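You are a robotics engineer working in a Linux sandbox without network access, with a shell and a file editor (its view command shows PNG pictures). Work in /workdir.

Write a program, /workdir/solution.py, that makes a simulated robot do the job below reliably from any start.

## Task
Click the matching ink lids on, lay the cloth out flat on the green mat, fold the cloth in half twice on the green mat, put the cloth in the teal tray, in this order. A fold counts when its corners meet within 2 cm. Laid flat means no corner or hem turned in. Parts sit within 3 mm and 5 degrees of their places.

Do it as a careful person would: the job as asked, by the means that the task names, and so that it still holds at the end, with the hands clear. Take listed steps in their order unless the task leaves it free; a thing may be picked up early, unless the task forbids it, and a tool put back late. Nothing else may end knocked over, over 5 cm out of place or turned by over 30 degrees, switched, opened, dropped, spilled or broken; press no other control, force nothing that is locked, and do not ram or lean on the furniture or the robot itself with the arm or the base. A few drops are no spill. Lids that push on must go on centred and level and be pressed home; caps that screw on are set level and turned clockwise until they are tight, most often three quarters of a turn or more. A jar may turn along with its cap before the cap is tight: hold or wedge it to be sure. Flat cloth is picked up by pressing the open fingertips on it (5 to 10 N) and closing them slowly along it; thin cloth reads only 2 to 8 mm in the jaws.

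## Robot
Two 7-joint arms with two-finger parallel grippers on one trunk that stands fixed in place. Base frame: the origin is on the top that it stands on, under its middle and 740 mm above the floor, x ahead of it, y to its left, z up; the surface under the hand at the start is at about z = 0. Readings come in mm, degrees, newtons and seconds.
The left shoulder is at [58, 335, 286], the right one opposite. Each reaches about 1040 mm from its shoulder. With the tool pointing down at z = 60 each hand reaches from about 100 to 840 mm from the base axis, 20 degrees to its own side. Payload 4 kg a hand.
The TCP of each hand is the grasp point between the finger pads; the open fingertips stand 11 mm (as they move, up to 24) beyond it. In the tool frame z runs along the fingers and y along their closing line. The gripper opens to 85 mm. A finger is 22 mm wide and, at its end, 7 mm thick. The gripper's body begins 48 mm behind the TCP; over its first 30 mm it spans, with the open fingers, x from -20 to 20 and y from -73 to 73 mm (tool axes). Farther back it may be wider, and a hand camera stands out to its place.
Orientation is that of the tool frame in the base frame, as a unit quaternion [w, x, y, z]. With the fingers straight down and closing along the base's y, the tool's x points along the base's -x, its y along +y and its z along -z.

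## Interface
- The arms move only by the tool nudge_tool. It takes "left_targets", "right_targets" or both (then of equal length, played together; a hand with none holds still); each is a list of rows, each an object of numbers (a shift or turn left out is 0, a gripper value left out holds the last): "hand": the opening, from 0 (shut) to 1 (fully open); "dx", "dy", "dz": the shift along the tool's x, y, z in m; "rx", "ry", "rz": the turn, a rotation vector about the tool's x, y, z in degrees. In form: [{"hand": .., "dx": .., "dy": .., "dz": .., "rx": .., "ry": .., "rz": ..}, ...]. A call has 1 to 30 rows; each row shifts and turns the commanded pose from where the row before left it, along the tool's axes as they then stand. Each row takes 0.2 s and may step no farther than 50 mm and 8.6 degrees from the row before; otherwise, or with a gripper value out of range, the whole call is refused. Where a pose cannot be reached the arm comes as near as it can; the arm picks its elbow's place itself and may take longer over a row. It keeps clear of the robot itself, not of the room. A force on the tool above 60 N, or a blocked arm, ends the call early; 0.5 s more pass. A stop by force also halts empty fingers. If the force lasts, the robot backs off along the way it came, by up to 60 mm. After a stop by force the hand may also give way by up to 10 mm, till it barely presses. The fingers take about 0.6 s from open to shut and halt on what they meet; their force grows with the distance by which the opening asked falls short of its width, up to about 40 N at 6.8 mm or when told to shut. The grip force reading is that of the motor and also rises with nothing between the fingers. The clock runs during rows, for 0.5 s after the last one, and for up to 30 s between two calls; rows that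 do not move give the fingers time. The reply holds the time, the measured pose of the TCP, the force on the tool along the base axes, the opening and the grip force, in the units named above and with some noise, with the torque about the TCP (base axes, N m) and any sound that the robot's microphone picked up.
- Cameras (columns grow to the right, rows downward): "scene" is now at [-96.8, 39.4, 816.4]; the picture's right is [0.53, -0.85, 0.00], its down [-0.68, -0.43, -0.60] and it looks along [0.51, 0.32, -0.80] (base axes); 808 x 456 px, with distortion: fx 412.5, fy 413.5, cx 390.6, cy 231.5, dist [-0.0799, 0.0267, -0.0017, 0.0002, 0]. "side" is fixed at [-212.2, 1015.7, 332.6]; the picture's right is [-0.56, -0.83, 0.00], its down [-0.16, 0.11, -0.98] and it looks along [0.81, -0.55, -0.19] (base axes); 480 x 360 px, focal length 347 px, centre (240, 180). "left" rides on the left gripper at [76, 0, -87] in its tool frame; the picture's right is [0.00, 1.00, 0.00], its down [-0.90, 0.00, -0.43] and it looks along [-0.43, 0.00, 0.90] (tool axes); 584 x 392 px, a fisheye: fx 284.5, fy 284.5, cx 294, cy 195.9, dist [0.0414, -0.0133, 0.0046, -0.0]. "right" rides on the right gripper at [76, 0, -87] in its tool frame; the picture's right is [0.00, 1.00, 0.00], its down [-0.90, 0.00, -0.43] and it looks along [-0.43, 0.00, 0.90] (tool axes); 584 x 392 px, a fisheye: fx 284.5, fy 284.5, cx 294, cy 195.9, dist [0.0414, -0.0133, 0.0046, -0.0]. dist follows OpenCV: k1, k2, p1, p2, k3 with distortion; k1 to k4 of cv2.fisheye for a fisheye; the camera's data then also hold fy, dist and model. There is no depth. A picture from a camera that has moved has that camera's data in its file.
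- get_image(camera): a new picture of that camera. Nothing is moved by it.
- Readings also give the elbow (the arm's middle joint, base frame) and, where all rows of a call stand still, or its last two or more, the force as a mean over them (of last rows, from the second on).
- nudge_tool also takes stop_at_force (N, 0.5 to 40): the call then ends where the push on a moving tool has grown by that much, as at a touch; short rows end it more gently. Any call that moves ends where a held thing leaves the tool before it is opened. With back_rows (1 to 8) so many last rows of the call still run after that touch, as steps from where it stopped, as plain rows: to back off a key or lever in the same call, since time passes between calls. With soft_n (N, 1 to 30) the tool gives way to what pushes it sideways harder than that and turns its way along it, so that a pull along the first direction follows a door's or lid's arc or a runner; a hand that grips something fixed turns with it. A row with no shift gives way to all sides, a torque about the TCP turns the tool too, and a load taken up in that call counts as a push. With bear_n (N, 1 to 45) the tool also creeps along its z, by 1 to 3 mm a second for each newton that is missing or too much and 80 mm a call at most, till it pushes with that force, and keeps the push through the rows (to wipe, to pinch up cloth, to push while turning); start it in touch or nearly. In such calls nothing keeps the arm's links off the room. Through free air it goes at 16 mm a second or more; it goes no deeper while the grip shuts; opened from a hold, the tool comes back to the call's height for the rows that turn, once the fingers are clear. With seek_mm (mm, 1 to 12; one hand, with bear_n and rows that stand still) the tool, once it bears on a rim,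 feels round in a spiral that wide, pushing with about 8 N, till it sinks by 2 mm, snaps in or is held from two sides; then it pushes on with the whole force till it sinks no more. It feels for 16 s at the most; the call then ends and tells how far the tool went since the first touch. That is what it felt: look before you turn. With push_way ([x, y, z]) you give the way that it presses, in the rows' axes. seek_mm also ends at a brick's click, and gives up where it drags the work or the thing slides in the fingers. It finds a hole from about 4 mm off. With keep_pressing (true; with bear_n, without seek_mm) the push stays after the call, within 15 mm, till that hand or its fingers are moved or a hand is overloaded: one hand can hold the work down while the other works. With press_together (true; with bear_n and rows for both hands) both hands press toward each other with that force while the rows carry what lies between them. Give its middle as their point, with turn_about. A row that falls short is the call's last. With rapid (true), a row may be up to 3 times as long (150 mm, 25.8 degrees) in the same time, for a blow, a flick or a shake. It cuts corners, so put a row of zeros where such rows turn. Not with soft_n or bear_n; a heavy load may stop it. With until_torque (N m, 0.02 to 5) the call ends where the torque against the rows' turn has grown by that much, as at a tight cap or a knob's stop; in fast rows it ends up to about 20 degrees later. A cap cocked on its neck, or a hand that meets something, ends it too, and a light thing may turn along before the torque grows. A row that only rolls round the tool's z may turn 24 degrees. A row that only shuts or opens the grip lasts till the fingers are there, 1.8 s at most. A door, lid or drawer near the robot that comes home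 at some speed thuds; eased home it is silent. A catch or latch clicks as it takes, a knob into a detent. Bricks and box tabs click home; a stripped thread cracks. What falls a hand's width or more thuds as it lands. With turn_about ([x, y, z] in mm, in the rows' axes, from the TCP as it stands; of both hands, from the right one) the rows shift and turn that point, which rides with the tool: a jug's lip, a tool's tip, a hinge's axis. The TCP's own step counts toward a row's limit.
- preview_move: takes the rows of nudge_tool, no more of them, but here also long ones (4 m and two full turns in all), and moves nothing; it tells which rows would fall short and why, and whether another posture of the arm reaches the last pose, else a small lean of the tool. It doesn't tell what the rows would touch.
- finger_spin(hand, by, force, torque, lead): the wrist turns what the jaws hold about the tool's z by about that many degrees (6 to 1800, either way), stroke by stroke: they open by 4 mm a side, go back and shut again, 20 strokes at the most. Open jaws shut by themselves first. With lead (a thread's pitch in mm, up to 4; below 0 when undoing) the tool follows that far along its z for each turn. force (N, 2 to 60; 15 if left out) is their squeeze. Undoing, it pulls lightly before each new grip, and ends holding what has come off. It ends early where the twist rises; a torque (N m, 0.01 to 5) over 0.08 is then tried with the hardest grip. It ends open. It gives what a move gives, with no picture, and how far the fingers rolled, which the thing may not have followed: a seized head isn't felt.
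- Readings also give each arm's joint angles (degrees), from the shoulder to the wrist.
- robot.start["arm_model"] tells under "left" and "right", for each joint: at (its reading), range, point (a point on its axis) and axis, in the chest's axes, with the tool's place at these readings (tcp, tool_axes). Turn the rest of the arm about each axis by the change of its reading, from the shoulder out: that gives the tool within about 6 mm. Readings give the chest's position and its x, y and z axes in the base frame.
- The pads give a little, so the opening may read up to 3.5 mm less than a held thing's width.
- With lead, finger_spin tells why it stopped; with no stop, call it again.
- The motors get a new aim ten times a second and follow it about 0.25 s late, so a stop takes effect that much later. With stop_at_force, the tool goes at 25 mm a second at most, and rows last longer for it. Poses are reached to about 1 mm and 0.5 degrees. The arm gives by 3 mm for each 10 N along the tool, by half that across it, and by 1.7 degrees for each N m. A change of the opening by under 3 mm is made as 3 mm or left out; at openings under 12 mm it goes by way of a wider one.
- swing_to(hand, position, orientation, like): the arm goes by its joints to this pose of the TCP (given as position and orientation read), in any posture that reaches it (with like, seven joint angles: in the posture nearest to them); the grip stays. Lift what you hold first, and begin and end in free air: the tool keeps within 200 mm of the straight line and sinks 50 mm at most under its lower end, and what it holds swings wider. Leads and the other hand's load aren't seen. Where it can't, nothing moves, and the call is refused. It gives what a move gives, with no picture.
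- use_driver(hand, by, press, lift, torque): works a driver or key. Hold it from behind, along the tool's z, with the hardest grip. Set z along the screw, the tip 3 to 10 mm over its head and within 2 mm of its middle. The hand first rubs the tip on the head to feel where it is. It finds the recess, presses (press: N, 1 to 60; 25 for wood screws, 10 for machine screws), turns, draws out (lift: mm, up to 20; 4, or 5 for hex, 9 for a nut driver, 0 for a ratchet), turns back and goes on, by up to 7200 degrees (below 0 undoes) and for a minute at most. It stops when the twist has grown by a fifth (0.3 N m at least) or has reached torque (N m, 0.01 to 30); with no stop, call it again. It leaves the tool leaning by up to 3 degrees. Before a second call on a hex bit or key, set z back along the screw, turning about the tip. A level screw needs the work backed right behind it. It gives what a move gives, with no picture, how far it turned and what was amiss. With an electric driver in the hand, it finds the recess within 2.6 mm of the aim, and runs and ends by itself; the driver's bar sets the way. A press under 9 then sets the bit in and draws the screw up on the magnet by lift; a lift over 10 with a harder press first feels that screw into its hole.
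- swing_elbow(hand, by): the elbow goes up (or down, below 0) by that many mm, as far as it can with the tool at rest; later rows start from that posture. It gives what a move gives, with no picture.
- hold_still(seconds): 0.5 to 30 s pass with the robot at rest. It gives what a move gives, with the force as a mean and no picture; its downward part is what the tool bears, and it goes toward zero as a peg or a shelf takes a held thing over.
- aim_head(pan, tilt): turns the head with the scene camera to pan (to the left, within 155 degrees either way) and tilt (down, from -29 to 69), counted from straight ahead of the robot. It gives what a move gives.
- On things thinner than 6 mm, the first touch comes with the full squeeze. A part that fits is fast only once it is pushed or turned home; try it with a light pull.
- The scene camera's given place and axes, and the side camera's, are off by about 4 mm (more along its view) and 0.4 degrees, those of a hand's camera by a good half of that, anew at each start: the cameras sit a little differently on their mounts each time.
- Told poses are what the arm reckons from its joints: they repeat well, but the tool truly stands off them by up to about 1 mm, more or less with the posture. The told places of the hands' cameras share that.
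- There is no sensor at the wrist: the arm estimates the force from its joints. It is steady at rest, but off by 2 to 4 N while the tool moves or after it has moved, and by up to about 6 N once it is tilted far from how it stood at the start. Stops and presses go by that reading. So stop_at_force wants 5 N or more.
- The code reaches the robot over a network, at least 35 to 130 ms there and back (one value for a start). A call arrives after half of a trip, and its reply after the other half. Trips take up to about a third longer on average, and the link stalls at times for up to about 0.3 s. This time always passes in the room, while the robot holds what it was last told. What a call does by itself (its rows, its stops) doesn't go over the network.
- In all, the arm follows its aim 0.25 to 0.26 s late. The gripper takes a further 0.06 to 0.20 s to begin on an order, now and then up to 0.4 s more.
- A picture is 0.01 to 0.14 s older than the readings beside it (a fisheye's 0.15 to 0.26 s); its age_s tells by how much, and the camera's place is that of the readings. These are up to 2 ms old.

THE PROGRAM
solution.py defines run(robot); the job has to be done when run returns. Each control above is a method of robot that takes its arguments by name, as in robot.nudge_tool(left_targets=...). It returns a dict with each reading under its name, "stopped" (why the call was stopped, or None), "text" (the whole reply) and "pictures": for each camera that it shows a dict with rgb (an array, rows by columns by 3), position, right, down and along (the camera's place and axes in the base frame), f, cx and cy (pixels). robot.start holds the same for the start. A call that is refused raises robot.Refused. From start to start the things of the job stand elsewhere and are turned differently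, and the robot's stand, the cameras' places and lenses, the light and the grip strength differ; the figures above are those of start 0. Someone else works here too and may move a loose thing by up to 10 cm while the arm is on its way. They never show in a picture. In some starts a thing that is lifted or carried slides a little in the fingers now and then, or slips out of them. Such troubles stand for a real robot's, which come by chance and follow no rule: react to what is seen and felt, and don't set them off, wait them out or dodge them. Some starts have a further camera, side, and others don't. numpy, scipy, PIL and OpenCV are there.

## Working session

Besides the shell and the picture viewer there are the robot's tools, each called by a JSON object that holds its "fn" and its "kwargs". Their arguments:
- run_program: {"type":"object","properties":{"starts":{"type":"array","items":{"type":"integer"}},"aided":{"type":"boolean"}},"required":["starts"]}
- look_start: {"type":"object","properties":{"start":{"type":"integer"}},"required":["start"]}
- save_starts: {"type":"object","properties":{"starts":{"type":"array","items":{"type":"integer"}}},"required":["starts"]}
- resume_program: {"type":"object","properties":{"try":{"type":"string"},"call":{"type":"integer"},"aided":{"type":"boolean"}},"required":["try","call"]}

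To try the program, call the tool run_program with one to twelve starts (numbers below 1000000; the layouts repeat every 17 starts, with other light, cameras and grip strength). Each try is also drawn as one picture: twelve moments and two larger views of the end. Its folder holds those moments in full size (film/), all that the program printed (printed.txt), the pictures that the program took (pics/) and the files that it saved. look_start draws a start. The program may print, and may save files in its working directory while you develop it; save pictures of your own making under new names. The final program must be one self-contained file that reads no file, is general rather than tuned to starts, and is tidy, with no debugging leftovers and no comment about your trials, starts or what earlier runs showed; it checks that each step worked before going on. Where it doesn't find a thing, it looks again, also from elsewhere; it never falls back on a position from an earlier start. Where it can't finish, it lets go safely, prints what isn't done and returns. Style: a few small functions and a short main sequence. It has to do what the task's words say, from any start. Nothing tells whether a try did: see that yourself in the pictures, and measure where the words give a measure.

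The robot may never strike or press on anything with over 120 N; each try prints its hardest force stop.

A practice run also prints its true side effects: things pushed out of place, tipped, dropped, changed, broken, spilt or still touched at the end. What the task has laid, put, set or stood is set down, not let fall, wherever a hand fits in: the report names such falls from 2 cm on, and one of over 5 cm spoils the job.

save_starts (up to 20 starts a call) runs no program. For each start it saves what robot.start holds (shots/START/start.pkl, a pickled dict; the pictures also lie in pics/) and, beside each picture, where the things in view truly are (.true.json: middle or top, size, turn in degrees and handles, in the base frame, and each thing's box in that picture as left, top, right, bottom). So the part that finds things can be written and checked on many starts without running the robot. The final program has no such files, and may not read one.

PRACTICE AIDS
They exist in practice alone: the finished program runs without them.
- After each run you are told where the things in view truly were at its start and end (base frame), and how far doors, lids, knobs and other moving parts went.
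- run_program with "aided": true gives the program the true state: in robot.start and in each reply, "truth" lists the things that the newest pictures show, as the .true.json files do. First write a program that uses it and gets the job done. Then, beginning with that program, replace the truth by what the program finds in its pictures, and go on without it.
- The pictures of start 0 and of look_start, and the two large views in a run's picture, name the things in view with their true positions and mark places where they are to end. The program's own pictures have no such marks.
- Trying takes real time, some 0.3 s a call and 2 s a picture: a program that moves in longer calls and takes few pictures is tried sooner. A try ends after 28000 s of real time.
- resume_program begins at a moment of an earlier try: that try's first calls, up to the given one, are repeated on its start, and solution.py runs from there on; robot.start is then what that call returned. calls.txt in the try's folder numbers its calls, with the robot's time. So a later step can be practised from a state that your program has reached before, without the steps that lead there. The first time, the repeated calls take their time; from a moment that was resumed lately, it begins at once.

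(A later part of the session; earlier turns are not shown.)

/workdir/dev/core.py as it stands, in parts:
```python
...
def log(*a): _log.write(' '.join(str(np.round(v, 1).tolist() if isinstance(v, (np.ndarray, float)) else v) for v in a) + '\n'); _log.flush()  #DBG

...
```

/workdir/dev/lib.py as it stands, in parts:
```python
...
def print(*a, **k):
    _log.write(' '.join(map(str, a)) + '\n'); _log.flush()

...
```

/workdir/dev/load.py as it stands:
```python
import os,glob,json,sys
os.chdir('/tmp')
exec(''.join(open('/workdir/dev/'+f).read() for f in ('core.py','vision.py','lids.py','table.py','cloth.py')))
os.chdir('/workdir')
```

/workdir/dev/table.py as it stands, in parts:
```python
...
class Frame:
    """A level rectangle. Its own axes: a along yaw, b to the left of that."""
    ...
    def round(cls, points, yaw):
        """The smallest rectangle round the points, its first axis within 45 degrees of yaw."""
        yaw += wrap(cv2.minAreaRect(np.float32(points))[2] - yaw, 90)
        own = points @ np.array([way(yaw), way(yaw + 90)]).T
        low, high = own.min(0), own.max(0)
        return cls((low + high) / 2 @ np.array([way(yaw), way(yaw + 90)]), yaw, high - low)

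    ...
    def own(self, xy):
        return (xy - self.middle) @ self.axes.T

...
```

```bash
cd /workdir; cat dev/g.sh; for s in 0 2 3 4 5 7 9 11 13; do echo "== $s"; grep -E "^(PARAM|STAGE|NOTE (tow|strip|touch)|VERDICT|FAILED|GRIP [0-9])" runs/118_start$s/log.txt | cut -c1-210 | head -32; done
```

```text
cd /workdir; for r in "$@"; do for d in runs/${r}_*; do echo "== $d"; grep "NOTE\|GRIP\|STAGE\|VERDICT\|PEEK\|stopped\|resync\|FAILED" $d/log.txt | cut -c1-200; tail -5 $d/printed.txt | grep -v "^$"; done; done
== 0
PARAM {'passes': 6, 'rounds': 6, 'inset': 18, 'opening': 46, 'slack': 6, 'tilt': 25, 'release': 60, 'peek': True, 'open1': 38, 'in1R': 24, 'in1L': 14, 'runup': 410, 'span1': 260, 'short': 5, 'grip2': 62, 'z2': 
STAGE LIDS 71.4
STAGE FLAT [[115, -156, 3], [-158, -160, 8], [-159, 153, 9], [111, 161, 4]] pairs [274.0, 270.0] all 419 open 1.0
STAGE STRIP [[115, -151, 5], [-156, -149, 10], [-162, -149, 3], [115, -152, 3]] pairs [2.0, 9.0] all 277 open 0.5
VERDICT [277.0, 158.0] [154.9, 271.6, 154.9, 271.6] [-3.1, -5.4, -3.1, -5.4] 5.3 -0.5 49.9 rumpled 0.0
NOTE strip 179.5 [277.0, 158.0] -291.9
GRIP 3.0
NOTE tow 195.5 108 82.1 218.9
STAGE STRIP [[-54, -30, 5], [-54, 244, 1], [-55, 239, -15], [-55, -31, 3]] pairs [3.0, 17.0] all 275 open 0.5
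NOTE strip 90.4 [277.0, 158.0] 27.9
NOTE touch 218.3 218.8 [-2.0, 0.4, 2.6] stopped in row 12 (left hand): the force on the tool changed by as much as was asked; the commanded pose now lies on the row's line, as far along as the tool got
GRIP 3.0 depth 21.8
STAGE PACKET [[-55, -28, 5], [-59, -36, 6], [-54, -29, 16], [-56, -29, 3]] pairs [2.0, 13.0] all 13 open 0.3
VERDICT [138.5, 158.0] [140.0, 145.6, 140.8, 158.3] [1.5, -12.4, 2.3, 0.3] 11.8 -0.5 26.2 rumpled 0.0
GRIP 3.3
STAGE TRAY [[246, 132, 6], [240, 139, 8], [244, 134, 17], [246, 133, 5]] pairs [2.0, 11.0] all 12 open 0.2
VERDICT [167.2, 144.2] [146.1, 131.7, 154.4, 142.7] [-21.0, -12.5, -12.7, -1.5] 7.4 8.7 25.6 rumpled 0.0
STAGE DONE 311.0
== 2
PARAM {'passes': 6, 'rounds': 6, 'inset': 18, 'opening': 46, 'slack': 6, 'tilt': 25, 'release': 60, 'peek': True, 'open1': 38, 'in1R': 24, 'in1L': 14, 'runup': 410, 'span1': 235, 'short': 0, 'grip2': 62, 'z2': 
STAGE LIDS 82.4
STAGE FLAT [[112, -161, 3], [-159, -162, 11], [-167, 153, 3], [106, 156, 3]] pairs [272.0, 273.0] all 420 open 1.0
STAGE STRIP [[115, -155, 5], [-158, -157, 13], [-164, -157, 5], [112, -151, 3]] pairs [5.0, 10.0] all 279 open 0.5
VERDICT [277.0, 158.0] [157.0, 273.7, 155.9, 268.3] [-1.0, -3.3, -2.1, -8.7] 4.1 2.2 49.9 rumpled 0.0
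NOTE strip 180.3 [277.0, 158.0] -298.6
GRIP 2.7
NOTE tow 195.5 112 76.0 221.4
STAGE STRIP [[-59, -39, 5], [-64, 234, 9], [-65, 233, -14], [-55, -35, 3]] pairs [5.0, 23.0] all 273 open 0.5
NOTE strip 91.3 [277.0, 158.0] 20.4
NOTE touch 219.0 219.2 [-0.1, -0.1, 0.2] stopped in row 10 (left hand): the force on the tool changed by as much as was asked; the commanded pose now lies on the row's line, as far along as the tool got
GRIP 2.4 depth 14.0
STAGE PACKET [[-59, -40, 5], [-59, -42, 6], [-61, -42, 8], [-56, -36, 3]] pairs [5.0, 2.0] all 9 open 0.3
VERDICT [138.5, 158.0] [136.9, 148.6, 138.1, 160.2] [-1.6, -9.4, -0.4, 2.2] 9.5 -1.0 26.0 rumpled 0.0
GRIP 4.1
STAGE TRAY [[-57, -35, 4], [-57, -37, 6], [-56, -36, 8], [-52, -31, 3]] pairs [6.0, 2.0] all 8 open 0.3
VERDICT [165.6, 143.6] [136.8, 150.6, 128.3, 150.9] [-6.8, -15.0, -15.3, -14.8] 5.5 -7.2 24.7 rumpled 0.0
GRIP 4.1
STAGE TRAY [[265, 124, 7], [263, 124, 8], [264, 124, 10], [269, 122, 5]] pairs [5.0, 2.0] all 8 open 0.2
VERDICT [165.6, 143.6] [151.7, 137.9, 154.9, 141.2] [-13.9, -5.7, -10.7, -2.4] 4.2 6.2 26.0 rumpled 0.0
STAGE DONE 396.3
== 3
PARAM {'passes': 6, 'rounds': 6, 'inset': 18, 'opening': 46, 'slack': 14, 'tilt': 25, 'release': 60, 'peek': True, 'open1': 38, 'in1R': 24, 'in1L': 14, 'runup': 410, 'span1': 260, 'short': 5, 'grip2': 74, 'z2':
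STAGE LIDS 82.0
STAGE FLAT [[113, -154, 10], [-154, -160, 10], [-170, 155, 3], [107, 161, 3]] pairs [267.0, 277.0] all 419 open 1.0
STAGE STRIP [[114, -149, 12], [-159, -152, 19], [-165, -154, 3], [110, -150, 9]] pairs [5.0, 17.0] all 279 open 0.5
VERDICT [277.0, 158.0] [154.9, 273.7, 154.9, 269.4] [-3.1, -3.3, -3.1, -7.6] 4.0 2.1 49.6 rumpled 0.0
NOTE strip 180.8 [277.0, 158.0] -323.3
GRIP 0.0
STAGE STRIP [[113, -148, 12], [-158, -156, 12], [-164, -156, 3], [110, -150, 9]] pairs [4.0, 11.0] all 277 open 0.5
VERDICT [277.0, 158.0] [146.5, 265.2, 154.9, 269.8] [-11.5, -11.8, -3.1, -7.2] 8.0 3.0 48.9 rumpled 0.0
NOTE strip 181.5 [277.0, 158.0] -326.1
GRIP 0.0
STAGE STRIP [[113, -148, 12], [-158, -156, 9], [-164, -156, 3], [110, -150, 9]] pairs [4.0, 9.0] all 277 open 0.5
VERDICT [277.0, 158.0] [139.0, 272.6, 157.2, 266.0] [-19.0, -4.4, -0.8, -11.0] 6.0 3.4 48.7 rumpled 0.0
STAGE FLAT [[121, 156, 3], [-153, 161, 3], [-163, -153, 3], [112, -157, 5]] pairs [274.0, 275.0] all 420 open 1.0
STAGE STRIP [[117, -154, 3], [-158, -151, 4], [-161, -153, 5], [117, -151, 6]] pairs [4.0, 3.0] all 279 open 0.5
VERDICT [277.0, 158.0] [153.9, 272.6, 152.7, 267.3] [-4.1, -4.4, -5.3, -9.7] 5.4 0.9 49.6 rumpled 0.0
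NOTE strip 179.5 [277.0, 158.0] -321.0
GRIP 2.7
NOTE tow 195.5 128 75.1 245.8
STAGE STRIP [[-64, -11, 3], [-65, 240, -37], [-66, 242, -37], [-61, -10, 6]] pairs [4.0, 2.0] all 256 open 0.5
NOTE strip 90.8 [277.0, 158.0] 23.3
NOTE touch 235.3 247.4 [2.2, -0.6, 1.5] None
GRIP 0.0 depth 17.2
STAGE STRIP [[-64, -11, 3], [-65, 240, -37], [-66, 242, -37], [-61, -10, 6]] pairs [4.0, 2.0] all 256 open 0.5
NOTE strip 91.1 [277.0, 158.0] 21.5
NOTE touch 234.2 247.4 [2.1, -0.8, 2.3] None
GRIP 0.0 depth 15.5
STAGE STRIP [[-64, -11, 3], [-65, 240, -37], [-66, 242, -37], [-61, -10, 6]] pairs [4.0, 2.0] all 256 open 0.5
NOTE strip 90.7 [277.0, 158.0] 20.7
NOTE touch 233.5 247.4 [0.6, -0.2, 2.1] None
GRIP 0.0 depth 14.7
STAGE STRIP [[-64, -11, 3], [-65, 240, -37], [-66, 242, -37], [-61, -10, 6]] pairs [4.0, 2.0] all 256 open 0.5
== 4
PARAM {'passes': 6, 'rounds': 6, 'inset': 18, 'opening': 46, 'slack': 6, 'tilt': 25, 'release': 60, 'peek': True, 'open1': 38, 'in1R': 24, 'in1L': 14, 'runup': 410, 'span1': 260, 'short': 0, 'grip2': 62, 'z2': 
STAGE LIDS 81.8
STAGE FLAT [[110, -156, 3], [-162, -155, 3], [-165, 157, 4], [107, 157, 9]] pairs [272.0, 273.0] all 417 open 1.0
STAGE STRIP [[110, -154, 4], [-163, -150, 4], [-168, -148, 3], [107, -153, 3]] pairs [3.0, 6.0] all 279 open 0.5
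VERDICT [277.0, 158.0] [154.9, 273.7, 154.9, 271.6] [-3.1, -3.3, -3.1, -5.4] 5.5 -0.8 50.3 rumpled 0.0
NOTE strip 179.1 [277.0, 158.0] -292.9
GRIP 2.9
NOTE tow 195.5 112 76.9 222.2
STAGE STRIP [[-62, -25, 4], [-64, 243, -6], [-63, 244, -19], [-61, -25, 3]] pairs [2.0, 13.0] all 270 open 0.5
NOTE strip 91.5 [277.0, 158.0] 32.0
NOTE touch 217.7 219.5 [-2.3, 5.3, 5.9] stopped in row 12 (left hand): the force on the tool changed by as much as was asked; the commanded pose now lies on the row's line, as far along as the tool got
GRIP 2.4 depth 25.6
STAGE PACKET [[-63, -26, 4], [-66, -24, 8], [-67, -18, 8], [-61, -25, 3]] pairs [2.0, 6.0] all 11 open 0.3
VERDICT [138.5, 158.0] [137.9, 154.9, 132.6, 155.9] [-0.6, -3.1, -5.9, -2.1] 6.7 -3.1 26.1 rumpled 0.0
GRIP 4.1
STAGE TRAY [[233, 76, 6], [233, 76, 10], [238, 80, 10], [233, 78, 5]] pairs [2.0, 6.0] all 8 open 0.3
VERDICT [164.3, 142.0] [149.2, 139.0, 154.6, 139.2] [-15.1, -3.0, -9.7, -2.8] 4.3 -4.7 25.5 rumpled 0.0
STAGE DONE 318.7
== 5
PARAM {'passes': 6, 'rounds': 6, 'inset': 18, 'opening': 46, 'slack': 14, 'tilt': 25, 'release': 60, 'peek': True, 'open1': 38, 'in1R': 24, 'in1L': 14, 'runup': 410, 'span1': 235, 'short': 0, 'grip2': 62, 'z2':
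STAGE LIDS 93.1
STAGE FLAT [[114, -159, 3], [-161, -160, 3], [-168, 154, 3], [105, 157, 6]] pairs [275.0, 273.0] all 422 open 1.0
STAGE STRIP [[113, -151, 4], [-161, -152, 5], [-168, -152, 3], [110, -153, 3]] pairs [3.0, 7.0] all 281 open 0.5
VERDICT [277.0, 158.0] [154.9, 274.7, 154.9, 272.6] [-3.1, -2.3, -3.1, -4.4] 5.3 0.8 51.0 rumpled 0.0
NOTE strip 180.3 [277.0, 158.0] -295.3
GRIP 4.0
NOTE tow 195.5 108 78.4 219.1
STAGE STRIP [[-74, -15, 4], [-56, 238, -27], [-58, 236, -37], [-76, -13, 3]] pairs [3.0, 10.0] all 256 open 0.5
NOTE strip 87.6 [277.0, 158.0] 38.2
GRIP 0.0
STAGE STRIP [[-74, -15, 4], [-56, 238, -27], [-58, 236, -37], [-76, -13, 3]] pairs [3.0, 10.0] all 256 open 0.5
NOTE strip 87.1 [277.0, 158.0] 37.0
NOTE touch 215.0 219.2 [-2.4, 2.9, -3.4] stopped in row 13 (left hand): the force on the tool changed by as much as was asked; the commanded pose now lies on the row's line, as far along as the tool got
GRIP 8.2 depth 31.9
STAGE STRIP [[-74, -12, 5], [-57, -35, 20], [-110, 183, 3], [-76, -12, 3]] pairs [32.0, 198.0] all 225 open 0.4
STAGE FLAT [[106, -163, 4], [-167, -160, 6], [-165, 156, 3], [107, 154, 3]] pairs [273.0, 273.0] all 418 open 1.0
STAGE STRIP [[107, -161, 3], [-164, -151, 7], [-155, -148, 3], [117, -110, 3]] pairs [51.0, 11.0] all 284 open 0.5
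VERDICT [277.0, 158.0] [157.0, 267.4, 153.0, 278.2] [-1.0, -9.6, -5.0, 1.2] 15.1 -4.9 51.4 rumpled 0.0
NOTE strip 180.7 [277.0, 158.0] -297.2
GRIP 2.6
NOTE tow 195.5 108 77.9 218.9
STAGE STRIP [[-79, -14, 4], [-57, 250, -18], [-55, 236, -16], [-45, -32, 4]] pairs [39.0, 14.0] all 283 open 0.5
NOTE strip 88.7 [277.0, 158.0] 25.3
NOTE touch 215.1 219.2 [-1.7, 3.1, -1.8] stopped in row 12 (left hand): the force on the tool changed by as much as was asked; the commanded pose now lies on the row's line, as far along as the tool got
GRIP 12.5 depth 19.7
STAGE PACKET [[-80, -13, 4], [-56, -50, 3], [-94, 80, 5], [-45, -33, 3]] pairs [44.0, 124.0] all 136 open 0.3
VERDICT [138.5, 158.0] [199.6, 144.4, 126.3, 155.0] [41.6, 5.9, -31.7, 16.5] 34.7 -24.4 32.9 rumpled 1089.0
FAILED the cloth is not folded 616.3
== 7
PARAM {'passes': 6, 'rounds': 6, 'inset': 18, 'opening': 46, 'slack': 6, 'tilt': 25, 'release': 60, 'peek': True, 'open1': 38, 'in1R': 24, 'in1L': 14, 'runup': 410, 'span1': 235, 'short': 0, 'grip2': 74, 'z2': 
STAGE LIDS 73.0
STAGE FLAT [[107, -153, 3], [-159, -153, 8], [-159, 159, 3], [114, 159, 5]] pairs [267.0, 273.0] all 415 open 1.0
STAGE STRIP [[116, -144, 5], [-152, -151, 12], [-159, -151, 6], [117, -150, 3]] pairs [6.0, 9.0] all 276 open 0.5
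VERDICT [277.0, 158.0] [155.9, 268.3, 154.9, 269.4] [-2.1, -8.7, -3.1, -7.6] 6.2 3.3 49.3 rumpled 0.0
NOTE strip 180.5 [277.0, 158.0] -297.4
GRIP 0.0
STAGE STRIP [[116, -144, 5], [-153, -148, 12], [-159, -151, 6], [117, -150, 3]] pairs [6.0, 9.0] all 276 open 0.5
VERDICT [277.0, 158.0] [142.1, 269.4, 153.8, 268.6] [-15.9, -7.6, -4.2, -8.4] 6.2 8.4 48.6 rumpled 0.0
NOTE strip 181.1 [277.0, 158.0] -299.4
GRIP 2.8
NOTE tow 195.5 108 83.7 221.2
STAGE STRIP [[-43, -33, 5], [-54, 236, 8], [-56, 238, -10], [-49, -35, 3]] pairs [6.0, 18.0] all 273 open 0.5
NOTE strip 91.5 [277.0, 158.0] 20.4
NOTE touch 218.5 222.1 [-0.1, 0.8, 2.2] stopped in row 12 (left hand): the force on the tool changed by as much as was asked; the commanded pose now lies on the row's line, as far along as the tool got
GRIP 2.4 depth 14.3
STAGE PACKET [[-44, -31, 5], [-57, -39, 3], [-73, -33, 7], [-49, -33, 3]] pairs [6.0, 17.0] all 29 open 0.3
VERDICT [138.5, 158.0] [131.4, 149.4, 148.9, 159.3] [-7.1, -8.6, 10.4, 1.3] 25.4 10.2 27.3 rumpled 0.0
FAILED the cloth does not lie flat 477.7
== 9
PARAM {'passes': 6, 'rounds': 6, 'inset': 18, 'opening': 46, 'slack': 6, 'tilt': 25, 'release': 60, 'peek': True, 'open1': 38, 'in1R': 24, 'in1L': 14, 'runup': 410, 'span1': 235, 'short': 0, 'grip2': 74, 'z2': 
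STAGE LIDS 75.6
STAGE FLAT [[118, -152, 3], [-154, -160, 4], [-165, 154, 3], [110, 163, 3]] pairs [272.0, 276.0] all 417 open 1.0
STAGE STRIP [[117, -151, 6], [-158, -151, 7], [-162, -152, 3], [115, -149, 3]] pairs [4.0, 6.0] all 279 open 0.5
VERDICT [277.0, 158.0] [155.9, 277.9, 159.2, 270.5] [-2.1, 0.9, 1.2, -6.5] 6.8 -5.1 51.6 rumpled 0.0
NOTE strip 180.3 [277.0, 158.0] -262.8
GRIP 2.7
NOTE tow 195.5 84 91.5 187.7
STAGE STRIP [[-56, -52, 6], [-45, 223, 6], [-47, 227, 1], [-56, -50, 3]] pairs [3.0, 6.0] all 279 open 0.5
NOTE strip 89.2 [277.0, 158.0] 36.8
NOTE touch 202.7 188.8 [-1.8, -1.2, -3.7] stopped in row 4 (left hand): the force on the tool changed by as much as was asked; the commanded pose now lies on the row's line, as far along as the tool got
GRIP 27.6 depth 30.8
STAGE STRIP [[-57, -49, 6], [-37, 226, 9], [-37, 227, 1], [-57, -48, 3]] pairs [3.0, 8.0] all 277 open 0.5
NOTE strip 87.5 [277.0, 158.0] 36.3
NOTE touch 206.4 188.8 [-0.2, -1.6, -2.7] stopped in row 4 (left hand): the force on the tool changed by as much as was asked; the commanded pose now lies on the row's line, as far along as the tool got
GRIP 27.6 depth 30.5
STAGE STRIP [[-57, -49, 6], [-38, 226, 8], [-38, 228, 1], [-57, -48, 3]] pairs [3.0, 7.0] all 278 open 0.5
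NOTE strip 87.3 [277.0, 158.0] 35.1
NOTE touch 202.6 188.8 [0.0, 0.1, -2.8] stopped in row 4 (left hand): the force on the tool changed by as much as was asked; the commanded pose now lies on the row's line, as far along as the tool got
GRIP 27.6 depth 29.4
STAGE STRIP [[-57, -49, 6], [-34, 225, 14], [-35, 226, 1], [-57, -47, 3]] pairs [4.0, 13.0] all 276 open 0.5
NOTE strip 86.9 [277.0, 158.0] 37.7
NOTE touch 201.3 188.8 [0.9, -0.3, -3.2] stopped in row 4 (left hand): the force on the tool changed by as much as was asked; the commanded pose now lies on the row's line, as far along as the tool got
GRIP 27.6 depth 32.0
STAGE STRIP [[-57, -49, 6], [-33, 226, 7], [-33, 228, 1], [-57, -47, 3]] pairs [4.0, 6.0] all 278 open 0.5
NOTE strip 86.8 [277.0, 158.0] 36.4
NOTE touch 202.2 188.8 [1.8, 0.5, -1.6] stopped in row 4 (left hand): the force on the tool changed by as much as was asked; the commanded pose now lies on the row's line, as far along as the tool got
GRIP 27.9 depth 30.7
FAILED the cloth does not lie flat 626.7
== 11
PARAM {'passes': 6, 'rounds': 6, 'inset': 18, 'opening': 46, 'slack': 6, 'tilt': 25, 'release': 60, 'peek': True, 'open1': 38, 'in1R': 24, 'in1L': 14, 'runup': 410, 'span1': 260, 'short': 0, 'grip2': 74, 'z2': 
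STAGE LIDS 79.0
STAGE FLAT [[105, -164, 3], [-172, -158, 3], [-165, 156, 4], [109, 154, 3]] pairs [277.0, 274.0] all 420 open 1.0
STAGE STRIP [[109, -154, 4], [-167, -157, 4], [-165, -155, 3], [110, -151, 3]] pairs [3.0, 3.0] all 277 open 0.5
VERDICT [277.0, 158.0] [157.0, 269.4, 154.9, 271.5] [-1.0, -7.6, -3.1, -5.5] 4.2 1.3 49.9 rumpled 0.0
NOTE strip 180.9 [277.0, 158.0] -298.7
GRIP 2.3
NOTE tow 195.5 108 73.9 219.4
STAGE STRIP [[-64, -33, 4], [-67, 238, -11], [-65, 236, -12], [-62, -34, 3]] pairs [2.0, 3.0] all 273 open 0.5
NOTE strip 91.1 [277.0, 158.0] 25.6
NOTE touch 219.1 220.1 [-0.5, -0.6, 0.1] stopped in row 10 (left hand): the force on the tool changed by as much as was asked; the commanded pose now lies on the row's line, as far along as the tool got
GRIP 2.9 depth 19.5
STAGE PACKET [[-64, -33, 4], [-51, -51, 13], [-60, -45, 13], [-62, -34, 3]] pairs [2.0, 11.0] all 24 open 0.3
VERDICT [138.5, 158.0] [133.9, 143.3, 139.1, 159.1] [-4.6, -14.7, 0.6, 1.1] 7.9 -4.3 25.4 rumpled 0.0
GRIP 4.0
STAGE TRAY [[267, 124, 7], [255, 117, 16], [258, 117, 16], [269, 124, 5]] pairs [2.0, 3.0] all 19 open 0.3
VERDICT [163.7, 143.3] [151.3, 135.6, 152.0, 141.0] [-12.4, -7.7, -11.7, -2.3] 6.1 7.9 26.0 rumpled 0.0
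STAGE DONE 330.3
== 13
PARAM {'passes': 6, 'rounds': 6, 'inset': 18, 'opening': 46, 'slack': 6, 'tilt': 25, 'release': 60, 'peek': True, 'open1': 38, 'in1R': 24, 'in1L': 14, 'runup': 410, 'span1': 235, 'short': 0, 'grip2': 62, 'z2': 
STAGE LIDS 92.8
STAGE FLAT [[115, -162, 3], [-159, -158, 9], [-153, 158, 3], [116, 156, 4]] pairs [274.0, 269.0] all 418 open 1.0
STAGE STRIP [[119, -154, 5], [-156, -153, 12], [-158, -153, 8], [117, -154, 3]] pairs [2.0, 5.0] all 277 open 0.5
VERDICT [277.0, 158.0] [157.0, 267.3, 155.9, 270.5] [-1.0, -9.7, -2.1, -6.5] 6.1 -5.1 49.7 rumpled 0.0
NOTE strip 180.3 [277.0, 158.0] -298.1
GRIP 2.4
NOTE tow 195.5 112 80.0 223.3
STAGE STRIP [[-59, -28, 5], [-55, 246, -4], [-56, 240, -17], [-59, -28, 3]] pairs [2.0, 14.0] all 275 open 0.5
NOTE strip 90.0 [277.0, 158.0] 29.2
NOTE touch 219.5 220.6 [-1.7, -3.0, 1.0] stopped in row 12 (left hand): the force on the tool changed by as much as was asked; the commanded pose now lies on the row's line, as far along as the tool got
GRIP 2.9 depth 23.2
STAGE PACKET [[-59, -28, 5], [-59, -33, 6], [-62, -30, 9], [-59, -28, 3]] pairs [2.0, 6.0] all 7 open 0.3
VERDICT [138.5, 158.0] [135.8, 148.9, 137.3, 156.2] [-2.7, -9.1, -1.2, -1.8] 8.0 -1.6 25.6 rumpled 0.0
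GRIP 6.1
STAGE TRAY [[252, 80, 6], [247, 78, 8], [251, 78, 9], [254, 81, 5]] pairs [2.0, 4.0] all 8 open 0.3
VERDICT [165.4, 142.6] [148.3, 135.4, 155.2, 141.6] [-17.1, -7.2, -10.2, -1.0] 4.7 8.0 25.5 rumpled 0.0
STAGE DONE 369.9
```

```bash
cd /workdir; cat > dev/q1.py <<'EOF'
exec(open('/workdir/dev/load.py').read())
import glob,re,sys
for s in [0,2,3,4,5,7,9,11,13]:
    d=f'/workdir/runs/118_start{s}'
    txt=open(d+'/log.txt').read()
    g=re.findall(r'green \[([\d.\-]+), ([\d.\-]+)\] ([\d.\-]+) \[([\d.]+), ([\d.]+)\]',txt)
    f=sorted(glob.glob(d+'/look*_left.pkl'))
    tr=None
    for x in f:
        p,t,r=pickle.load(open(x,'rb'))
        if 'green mat' in t: tr=t['green mat']; break
    m=Frame(np.array(tr['top'][:2]),45,(380,360))
    e=np.array(g[1],float)
    print(s,'mat err',m.own(e[:2]).round(1),'yaw',e[2],'size',e[3:], tr['top'], {k:v for k,v in tr.items() if k in('turn','turn_deg','size')})
EOF
python3 dev/q1.py; grep -n -A14 "NOTE strip 180.3" runs/118_start5/log.txt | cut -c1-230 | head -30; grep -n -A14 "NOTE strip 179.5" runs/118_start0/log.txt | cut -c1-230 | head -30
```

```text
0 mat err [2.8 2.1] yaw 45.0 size [373.4 353.6] [677.0, 500.0, 2.0] {'size': [380.0, 360.0]}
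2 mat err [0. 0.] yaw 45.0 size [376.2 356.4] [641.0, 535.0, 2.0] {'size': [380.0, 360.0]}
3 mat err [-1.4 -0.7] yaw 45.0 size [370.5 350.7] [641.0, 535.0, 2.0] {'size': [380.0, 360.0]}
4 mat err [2.1 2.1] yaw 45.0 size [374.8 355. ] [677.0, 500.0, 2.0] {'size': [380.0, 360.0]}
5 mat err [2.1 4.2] yaw 45.0 size [376.2 356.4] [677.0, 500.0, 2.0] {'size': [380.0, 360.0]}
7 mat err [0.7 2.1] yaw 45.0 size [371.9 352.1] [677.0, 500.0, 2.0] {'size': [380.0, 360.0]}
9 mat err [1.4 0. ] yaw 45.0 size [374.8 353.6] [677.0, 500.0, 2.0] {'size': [380.0, 360.0]}
11 mat err [-0.   0.7] yaw 45.0 size [373.4 352.1] [641.0, 464.0, 2.0] {'size': [380.0, 360.0]}
13 mat err [ 3.  -0.4] yaw 44.7 size [373.5 353.3] [677.0, 500.0, 2.0] {'size': [380.0, 360.0]}
190:NOTE strip 180.3 [277.0, 158.0] -295.3
191-[128] t=254.0 l n=7 p=[571.0, 406.9, 61.3, 45.0, 0.6, -4.9] F=[-0.8, 1.4, 1.0] w=45.9 gf=0.0 
192-[129] t=256.5 l n=6 p=[571.0, 407.3, 36.4, 45.0, 0.6, -4.8] F=[0.2, 1.1, 1.7] w=45.9 gf=0.0 
193-[130] t=257.7 l n=3 p=[571.8, 407.2, 26.0, 45.0, 0.5, -4.5] F=[-1.4, 0.8, 10.9] w=46.5 gf=1.6 
194-NOTE [-1.4, 0.8, 10.9] [570.5, 405.3, 22.5, 45.3, 0.0, -5.0]
195-[131] t=260.3 l n=10 p=[584.5, 396.2, 28.1, 45.0, 0.8, -17.7] F=[-0.4, 5.7, 3.5] w=4.0 gf=12.1 
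196-GRIP 4.0
197-NOTE tow 195.5 108 78.4 219.1
198-[132] t=266.1 l n=26 p=[580.6, 723.1, 35.7, -49.1, 0.0, -12.7] F=[0.5, 0.9, -0.1] w=1.7 gf=44.2 
199-[133] t=267.4 l n=1 p=[580.4, 723.5, 37.5, -49.1, 0.0, -12.7] F=[0.7, 1.6, -0.6] w=19.5 gf=0.1 
200-[134] t=269.5 l n=7 p=[576.8, 720.5, 125.9, -49.1, 0.0, -12.7] F=[0.5, 0.9, -0.7] w=19.5 gf=0.0 
201-[135] ELBOW left [-21.0, 13.2, 36.3] [-6.9, -5.2, 43.2] [-16.0, 6.2, 41.4] [-39.1, 73.2, -14.8, 14.1, 12.9, 105.7, 84.4] orque: [0.01, 0.14, -0.05] right_grip_width: 85.1 right_finger_force: 0.1 right_joint angles: [49.3, 3.0,
202-[136] t=274.1 l n=12 p=[561.6, 489.0, 300.9, 44.9, 10.2, -0.1] F=[1.6, 2.8, -0.7] w=85.1 gf=0.1 r n=12 p=[330.6, -200.0, 245.7, 19.9, -0.2, 0.2] F=[2.5, 0.9, 0.7] w=85.1 gf=0.1 
203-[137] picture left [[635.0, 437.0, 4.0], [469.0, 629.0, -27.0], [469.0, 626.0, -37.0], [632.0, 437.0, 3.0]] 0.5 9.0
204-   cloth [10.3, 88.4] 40 True [[-72.4, -14.9], [83.5, -20.2], [92.0, 196.2], [-62.9, 194.1]]
185:NOTE strip 179.5 [277.0, 158.0] -291.9
186-[122] t=233.6 l n=7 p=[572.1, 409.9, 63.4, 44.5, -0.0, -4.9] F=[-0.7, 0.4, 1.4] w=46.2 gf=0.1 
187-[123] t=235.4 l n=6 p=[572.0, 410.4, 37.0, 44.5, 0.0, -4.8] F=[0.7, 0.4, 0.1] w=46.2 gf=0.1 
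188-[124] t=236.5 l n=3 p=[572.2, 410.3, 24.7, 44.5, 0.0, -4.7] F=[-1.7, 0.2, 5.1] w=46.2 gf=0.4 
189-NOTE [-1.7, 0.2, 5.1] [573.4, 408.9, 22.5, 44.5, 0.0, -5.0]
190-[125] t=239.1 l n=10 p=[584.2, 397.5, 27.1, 44.4, 0.0, -17.6] F=[1.6, 1.2, 1.4] w=3.0 gf=10.9 
191-GRIP 3.0
192-NOTE tow 195.5 108 82.1 218.9
193-[126] t=244.9 l n=26 p=[581.8, 721.9, 35.9, -49.0, -0.1, -11.8] F=[0.5, 0.3, -0.3] w=2.2 gf=10.1 
194-[127] t=246.1 l n=1 p=[582.1, 722.7, 37.4, -49.0, -0.1, -11.8] F=[-0.6, 1.3, -0.5] w=19.6 gf=0.1 
195-[128] t=248.1 l n=7 p=[578.6, 720.0, 125.3, -49.0, -0.1, -11.8] F=[-0.4, 1.0, 0.1] w=19.6 gf=0.0 
196-[129] ELBOW left [-23.4, 14.3, 48.0] [-9.1, -6.8, 56.3] [-18.2, 6.5, 51.0] [-39.1, 71.7, -13.8, 17.3, 12.0, 103.3, 83.9] _torque: [0.0, -0.06, 0.02] right_grip_width: 85.1 right_finger_force: 0.0 right_joint angles: [53.2, 3.3
197-[130] t=253.2 l n=12 p=[561.8, 486.9, 301.1, 44.9, 10.3, 0.2] F=[-0.4, 1.1, -0.6] w=85.1 gf=0.0 r n=12 p=[331.4, -199.9, 244.2, 20.0, -0.1, 0.1] F=[0.3, 1.0, -0.9] w=85.1 gf=0.0 
198-[131] picture left [[660.0, 441.0, 5.0], [466.0, 634.0, 1.0], [469.0, 630.0, -15.0], [660.0, 439.0, 3.0]] 0.5 10.0
199-   cloth [21.8, 82.6] 41 True [[-54.4, -30.8], [101.5, -27.6], [97.3, 195.2], [-55.5, 193.0]]
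```

```bash
cd /workdir; cat dev/stage.py | head -60; grep -n -B12 -A3 "^GRIP 0.0" runs/118_start3/log.txt | cut -c1-200 | sed -n 1,50p;  grep -n -B6 -A1 "^GRIP 0.0" runs/118_start7/log.txt | cut -c1-200 | head -20
```

```text
# python3 dev/stage.py RUN SIZE 'from-regex' 'to-regex' [starts] : one row per start, looks between two log marks (last occurrence of from)
import pickle,cv2,numpy as np,sys,glob,re
sys.path.insert(0,'/workdir/dev'); from geo import project
from top import top
run,S,a,b=sys.argv[1],int(sys.argv[2]),sys.argv[3],sys.argv[4]
dirs=[f'runs/{run}_start{s}' for s in sys.argv[5].split(',')] if len(sys.argv)>5 and sys.argv[5]!='-' else sorted(glob.glob(f'runs/{run}_*'),key=lambda d:int(d.split('start')[1]))
half=int(sys.argv[6]) if len(sys.argv)>6 else 190
back=int(sys.argv[7]) if len(sys.argv)>7 else 1
def crop(f):
    pic,truth,rd=pickle.load(open(f,'rb')); c=truth['cloth']
    if f.endswith(('left.pkl','right.pkl')):
        if pic['position'][2]>300: return cv2.resize(top(f,half,2*half/S),(S,S))
        im=pic['rgb'][:,:,::-1].copy(); uv=project(pic,np.array(c['own_corners'],float))
        for i,q in enumerate(uv):
            if np.all(np.abs(q)<2000): pt=tuple(q.round().astype(int).tolist()); cv2.circle(im,pt,1,(0,0,255),-1)
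        im=cv2.resize(im[110:350,174:414] if pic['position'][2]<190 else im[0:392,98:490],(S,S),interpolation=cv2.INTER_CUBIC)
    else:
        uv=project(pic,np.array(c['own_corners']+[c['centre']],float)); m=uv[-1]
        rr=max(np.abs(uv-m).max()*1.3,55); s=S/(2*rr)
        im=cv2.warpAffine(pic['rgb'][:,:,::-1],np.array([[s,0,S/2-s*m[0]],[0,s,S/2-s*m[1]]]),(S,S),flags=cv2.INTER_CUBIC)
        for i,q in enumerate(uv[:4]):
            pt=tuple(((q-m)*s+S/2).astype(int).tolist()); cv2.circle(im,pt,2,(0,0,255),-1); cv2.putText(im,str(i),(pt[0]+4,pt[1]),0,0.45,(0,0,255),1)
    cv2.putText(im,f.split('/')[1][9:]+' '+f.split('look')[1][:-4],(4,14),0,0.45,(0,255,255),1); return im
rows=[]
for d in dirs:
    ls=open(d+'/log.txt').read().split('\n'); st=[i for i,l in enumerate(ls) if re.match(a,l)]
    if not st: continue
    i=st[0]; j=next((k for k in range(i+1,len(ls)) if re.match(b,ls[k])),len(ls))
    pics=[(k,m) for k,l in enumerate(ls) for m in [re.match(r'\[(\d+)\] picture (\w+)',l)] if m]
    pre=[m for k,m in pics if k<i]
    sel=(pre[-back:] if back else [])+[m for k,m in pics if i<=k<=j]
    rows.append([crop(f'{d}/look{int(m.group(1)):03d}_{m.group(2)}.pkl') for m in sel])
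W=1800//S; n=min(max(map(len,rows)),W); per=max(1,W//n); blank=rows[0][0]*0
rows=[r[k:k+n] for r in rows for k in range(0,max(len(r),1),n)]
rows=[r+[blank]*(n-len(r)) for r in rows]
while len(rows)%per: rows.append([blank]*n)
cv2.imwrite('/tmp/a.png',np.vstack([np.hstack(sum(rows[i:i+per],[])) for i in range(0,len(rows),per)]))
196-[133] t=273.7 r n=8 p=[528.2, 429.2, 146.5, 43.5, 37.9, 2.4] F=[2.0, 0.7, 1.7] w=17.7 gf=0.0 l n=8 p=[696.0, 606.4, 145.9, 46.7, 9.7, -10.0] F=[0.3, -1.1, -0.7] w=18.4 gf=0.0 
197-[134] t=278.1 l n=15 p=[630.3, 412.1, 299.2, 44.8, 9.9, 0.2] F=[0.4, 0.1, 0.8] w=85.2 gf=0.0 r n=15 p=[330.1, -199.7, 242.6, 20.0, 0.4, 0.1] F=[2.0, -1.1, 1.3] w=85.2 gf=0.1 
198-[135] picture left [[827.0, 510.0, 12.0], [636.0, 315.0, 19.0], [633.0, 309.0, 3.0], [825.0, 507.0, 9.0]] 0.5 19.0
199-   cloth [-25.6, -74.3] 50 True [[-162.6, -151.1], [111.1, -148.9], [108.9, 5.9], [-160.5, 3.8]]
200-STAGE STRIP [[114, -149, 12], [-159, -152, 19], [-165, -154, 3], [110, -150, 9]] pairs [5.0, 17.0] all 279 open 0.5
201-VERDICT [277.0, 158.0] [154.9, 273.7, 154.9, 269.4] [-3.1, -3.3, -3.1, -7.6] 4.0 2.1 49.6 rumpled 0.0
202-NOTE strip 180.8 [277.0, 158.0] -323.3
203-[136] t=280.3 l n=7 p=[532.7, 435.5, 61.9, 45.7, -0.0, -4.7] F=[0.4, -0.6, 1.0] w=46.4 gf=0.1 
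204-[137] t=282.0 l n=6 p=[532.3, 435.6, 35.2, 45.7, 0.0, -4.6] F=[1.1, -1.1, 1.0] w=46.4 gf=0.0 
205-[138] t=283.2 l n=3 p=[532.2, 435.0, 25.1, 45.7, 0.2, -4.3] F=[-1.3, -1.6, 10.3] w=46.8 gf=1.9 
206-NOTE [-1.3, -1.6, 10.3] [534.7, 434.0, 22.5, 45.8, 0.0, -5.0]
207-[139] t=286.2 l n=10 p=[545.3, 423.3, 26.2, 45.6, 0.1, -17.6] F=[-0.8, -0.2, 4.4] w=0.0 gf=23.7 
208:GRIP 0.0
209-[140] t=287.5 l n=1 p=[545.0, 422.9, 27.1, 45.5, -0.2, -17.8] F=[2.7, -1.1, 3.0] w=20.4 gf=0.1 
210-[141] t=289.5 l n=7 p=[539.6, 428.5, 115.8, 45.6, -0.2, -17.7] F=[0.9, -1.5, -0.3] w=20.1 gf=0.1 
211-[142] t=291.8 l n=5 p=[523.9, 518.3, 299.3, 44.7, 9.7, 0.4] F=[0.9, -1.2, 0.3] w=84.8 gf=0.0 r n=5 p=[329.8, -200.4, 243.9, 20.0, 0.5, 0.0] F=[1.5, -0.4, 1.5] w=85.2 gf=0.1 
--
213-   cloth [-24.6, -74.1] 49 True [[-154.1, -155.9], [108.9, -149.6], [107.9, 8.5], [-159.4, -6.4]]
214-[144] t=294.1 l n=4 p=[629.3, 420.4, 399.5, 44.7, 9.7, 0.4] F=[0.3, -1.1, 0.7] w=84.8 gf=0.1 r n=4 p=[329.9, -200.3, 243.2, 20.0, 0.4, 0.1] F=[1.6, -0.1, 0.9] w=85.2 gf=0.0 
215-[145] picture left [[826.0, 510.0, 12.0], [639.0, 313.0, 12.0], [635.0, 309.0, 3.0], [825.0, 507.0, 9.0]] 0.5 18.0
216-   cloth [-24.6, -76.2] 49 True [[-155.0, -155.8], [110.1, -149.4], [108.0, 5.4], [-161.4, -9.4]]
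217-STAGE STRIP [[113, -148, 12], [-158, -156, 12], [-164, -156, 3], [110, -150, 9]] pairs [4.0, 11.0] all 277 open 0.5
218-VERDICT [277.0, 158.0] [146.5, 265.2, 154.9, 269.8] [-11.5, -11.8, -3.1, -7.2] 8.0 3.0 48.9 rumpled 0.0
219-NOTE strip 181.5 [277.0, 158.0] -326.1
220-[146] t=296.6 l n=9 p=[532.5, 433.0, 62.4, 46.1, -0.1, -4.9] F=[-0.2, -0.5, 1.4] w=46.1 gf=0.0 
221-[147] t=299.2 l n=6 p=[532.7, 432.3, 35.4, 46.1, -0.1, -4.9] F=[0.5, -0.5, 0.1] w=46.1 gf=0.1 
222-[148] t=300.3 l n=3 p=[533.2, 432.6, 25.4, 46.1, 0.1, -4.7] F=[0.1, -1.5, 10.3] w=46.4 gf=1.3 
223-NOTE [0.1, -1.5, 10.3] [535.1, 430.7, 22.5, 46.5, 0.0, -5.0]
224-[149] t=303.4 l n=10 p=[545.3, 420.2, 26.4, 46.1, -0.0, -18.0] F=[0.3, -0.1, 3.8] w=0.0 gf=23.0 
225:GRIP 0.0
226-[150] t=304.7 l n=1 p=[545.4, 420.0, 27.4, 46.1, -0.0, -18.0] F=[2.1, -1.9, 1.4] w=20.4 gf=0.1 
227-[151] t=306.6 l n=7 p=[539.9, 426.2, 115.2, 46.1, -0.0, -18.0] F=[1.0, -2.0, 0.1] w=20.1 gf=0.1 
228-[152] t=308.2 l n=5 p=[523.8, 518.6, 299.7, 44.8, 9.8, -0.1] F=[0.5, -1.0, 0.9] w=85.2 gf=0.1 r n=5 p=[329.9, -200.4, 243.2, 19.9, 0.4, 0.1] F=[1.5, -0.2, 1.0] w=85.2 gf=0.1 
--
450-[286] t=655.0 l n=12 p=[523.9, 516.7, 299.8, 44.8, 9.9, 0.3] F=[-0.1, -0.5, 1.2] w=85.2 gf=0.0 r n=12 p=[331.4, -201.3, 244.6, 20.1, -0.3, 0.3] F=[0.4, 1.2, 2.0] w=84.8 gf=0.3 
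451-[287] picture left [[604.0, 482.0, 3.0], [425.0, 659.0, -37.0], [423.0, 659.0, -37.0], [605.0, 485.0, 6.0]] 0.5 11.0
452-   cloth [14.1, 95.9] 38 False [[-61.8, -8.5], [90.9, -4.2], [136.5, 194.1], [-67.1, 192.0]]
453-[288] t=656.4 l n=3 p=[536.4, 564.9, 398.6, 44.8, 9.9, 0.3] F=[1.1, -2.0, 0.5] w=85.2 gf=0.1 r n=3 p=[331.4, -201.2, 244.6, 20.1, -0.3, 0.3] F=[0.3, 1.2, 2.0] w=84.8 gf=0.0 
454-[289] picture left [[604.0, 482.0, 3.0], [425.0, 659.0, -37.0], [423.0, 659.0, -37.0], [605.0, 485.0, 6.0]] 0.5 11.0
455-   cloth [11.7, 93.7] 37 True [[-61.2, -7.0], [92.6, -1.7], [86.2, 193.5], [-66.5, 191.4]]
456-STAGE STRIP [[-64, -11, 3], [-65, 240, -37], [-66, 242, -37], [-61, -10, 6]] pairs [4.0, 2.0] all 256 open 0.5
457-NOTE strip 90.8 [277.0, 158.0] 23.3
458-[290] t=661.0 l n=17 p=[437.5, 731.2, 1.3, 61.0, 1.3, -84.8] F=[1.7, -0.8, 1.9] w=37.6 gf=0.0 
459-[291] t=664.1 l n=13 p=[455.0, 713.2, 1.4, 61.0, 1.3, -84.8] F=[2.2, -0.6, 1.5] w=37.6 gf=0.0 
460-NOTE touch 235.3 247.4 [2.2, -0.6, 1.5] None
461-[292] t=666.3 l n=5 p=[450.3, 717.5, 1.5, 61.0, 1.3, -84.8] F=[2.3, -1.4, 2.6] w=0.0 gf=23.0 
462:GRIP 0.0 depth 17.2
463-[293] t=668.6 l n=8 p=[412.9, 754.5, 168.1, 55.7, 11.7, -40.7] F=[0.2, -0.7, 2.0] w=38.1 gf=0.0 
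464-[294] t=670.8 l n=7 p=[524.4, 515.7, 300.3, 44.9, 10.0, 0.1] F=[0.5, -1.4, 1.2] w=85.2 gf=0.1 r n=7 p=[331.4, -201.2, 244.6, 20.0, -0.3, 0.3] F=[0.3, 1.4, 1.6] w=84.8 gf=0.0 
465-[295] picture left [[604.0, 482.0, 3.0], [425.0, 659.0, -37.0], [423.0, 659.0, -37.0], [605.0, 485.0, 6.0]] 0.5 11.0
215-[142] t=284.9 l n=6 p=[573.1, 408.7, 37.7, 45.1, 0.2, -4.8] F=[0.4, 0.6, 0.1] w=46.4 gf=0.0 
216-[143] t=286.1 l n=3 p=[572.6, 408.5, 26.1, 45.2, 0.2, -4.6] F=[-1.5, -0.9, 8.3] w=46.8 gf=1.5 
217-NOTE [-1.5, -0.9, 8.3] [573.9, 406.8, 22.5, 45.5, 0.0, -5.0]
218-[144] t=288.9 l n=10 p=[585.7, 395.9, 27.9, 45.1, 0.1, -17.5] F=[-1.0, 1.2, 2.2] w=0.0 gf=25.9 ['stopped in row 10 (left hand): the held thing left the tool; the commanded pose is now the measured
219-   resync left [-0.8, 1.5, 1.2, -0.4, 0.1, 0.5]
220-[145] t=289.6 l n=1 p=[586.7, 395.0, 27.8, 45.5, 0.1, -18.0] F=[-1.8, 2.6, 2.4] w=0.0 gf=26.1 
221:GRIP 0.0
222-[146] t=290.9 l n=1 p=[587.1, 394.0, 29.7, 45.6, 0.3, -18.1] F=[0.2, 0.9, 2.3] w=20.4 gf=0.0 
```

```bash
cd /workdir; python3 dev/stage.py 118 300 'NOTE touch' 'VERDICT' 7,11,0,13 150 1; grep -h "PEEK over\|PEEK left" runs/118_start{7,11,0,13,2,4}/log.txt
```

```text
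PEEK over [[-44, -31, 5], [-45, -27, 22], [-51, 16, 51], [-49, -33, 3]] pairs [6.0, 52.0] all 68 open 0.2
PEEK left [[-44, -31, 5], [-58, -38, 3], [-71, -35, 16], [-49, -33, 3]] pairs [6.0, 18.0] all 29 open 0.3
PEEK over [[-64, -33, 4], [-45, -47, 17], [-53, -39, 20], [-62, -34, 3]] pairs [2.0, 12.0] all 27 open 0.2
PEEK left [[-64, -33, 4], [-49, -51, 13], [-59, -44, 15], [-62, -34, 3]] pairs [2.0, 12.0] all 25 open 0.3
PEEK over [[-54, -28, 5], [-26, -32, 12], [-23, -1, 43], [-56, -29, 3]] pairs [3.0, 44.0] all 59 open 0.2
PEEK left [[-55, -28, 5], [-55, -37, 6], [-51, -28, 18], [-56, -29, 3]] pairs [2.0, 15.0] all 16 open 0.3
PEEK over [[-59, -28, 5], [-47, -32, 15], [-48, 18, 36], [-59, -28, 3]] pairs [2.0, 54.0] all 58 open 0.2
PEEK left [[-59, -28, 5], [-55, -34, 5], [-60, -30, 9], [-59, -28, 3]] pairs [7.0, 6.0] all 7 open 0.3
PEEK over [[-59, -40, 5], [-54, -41, 12], [-54, -40, 25], [-55, -37, 3]] pairs [5.0, 13.0] all 22 open 0.3
PEEK left [[-59, -40, 5], [-59, -43, 6], [-59, -43, 9], [-56, -36, 3]] pairs [5.0, 3.0] all 10 open 0.3
PEEK over [[-62, -25, 4], [-54, -21, 28], [-52, -17, 34], [-61, -25, 3]] pairs [2.0, 7.0] all 33 open 0.3
PEEK left [[-63, -26, 4], [-65, -24, 8], [-66, -19, 10], [-61, -25, 3]] pairs [2.0, 5.0] all 11 open 0.3
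```

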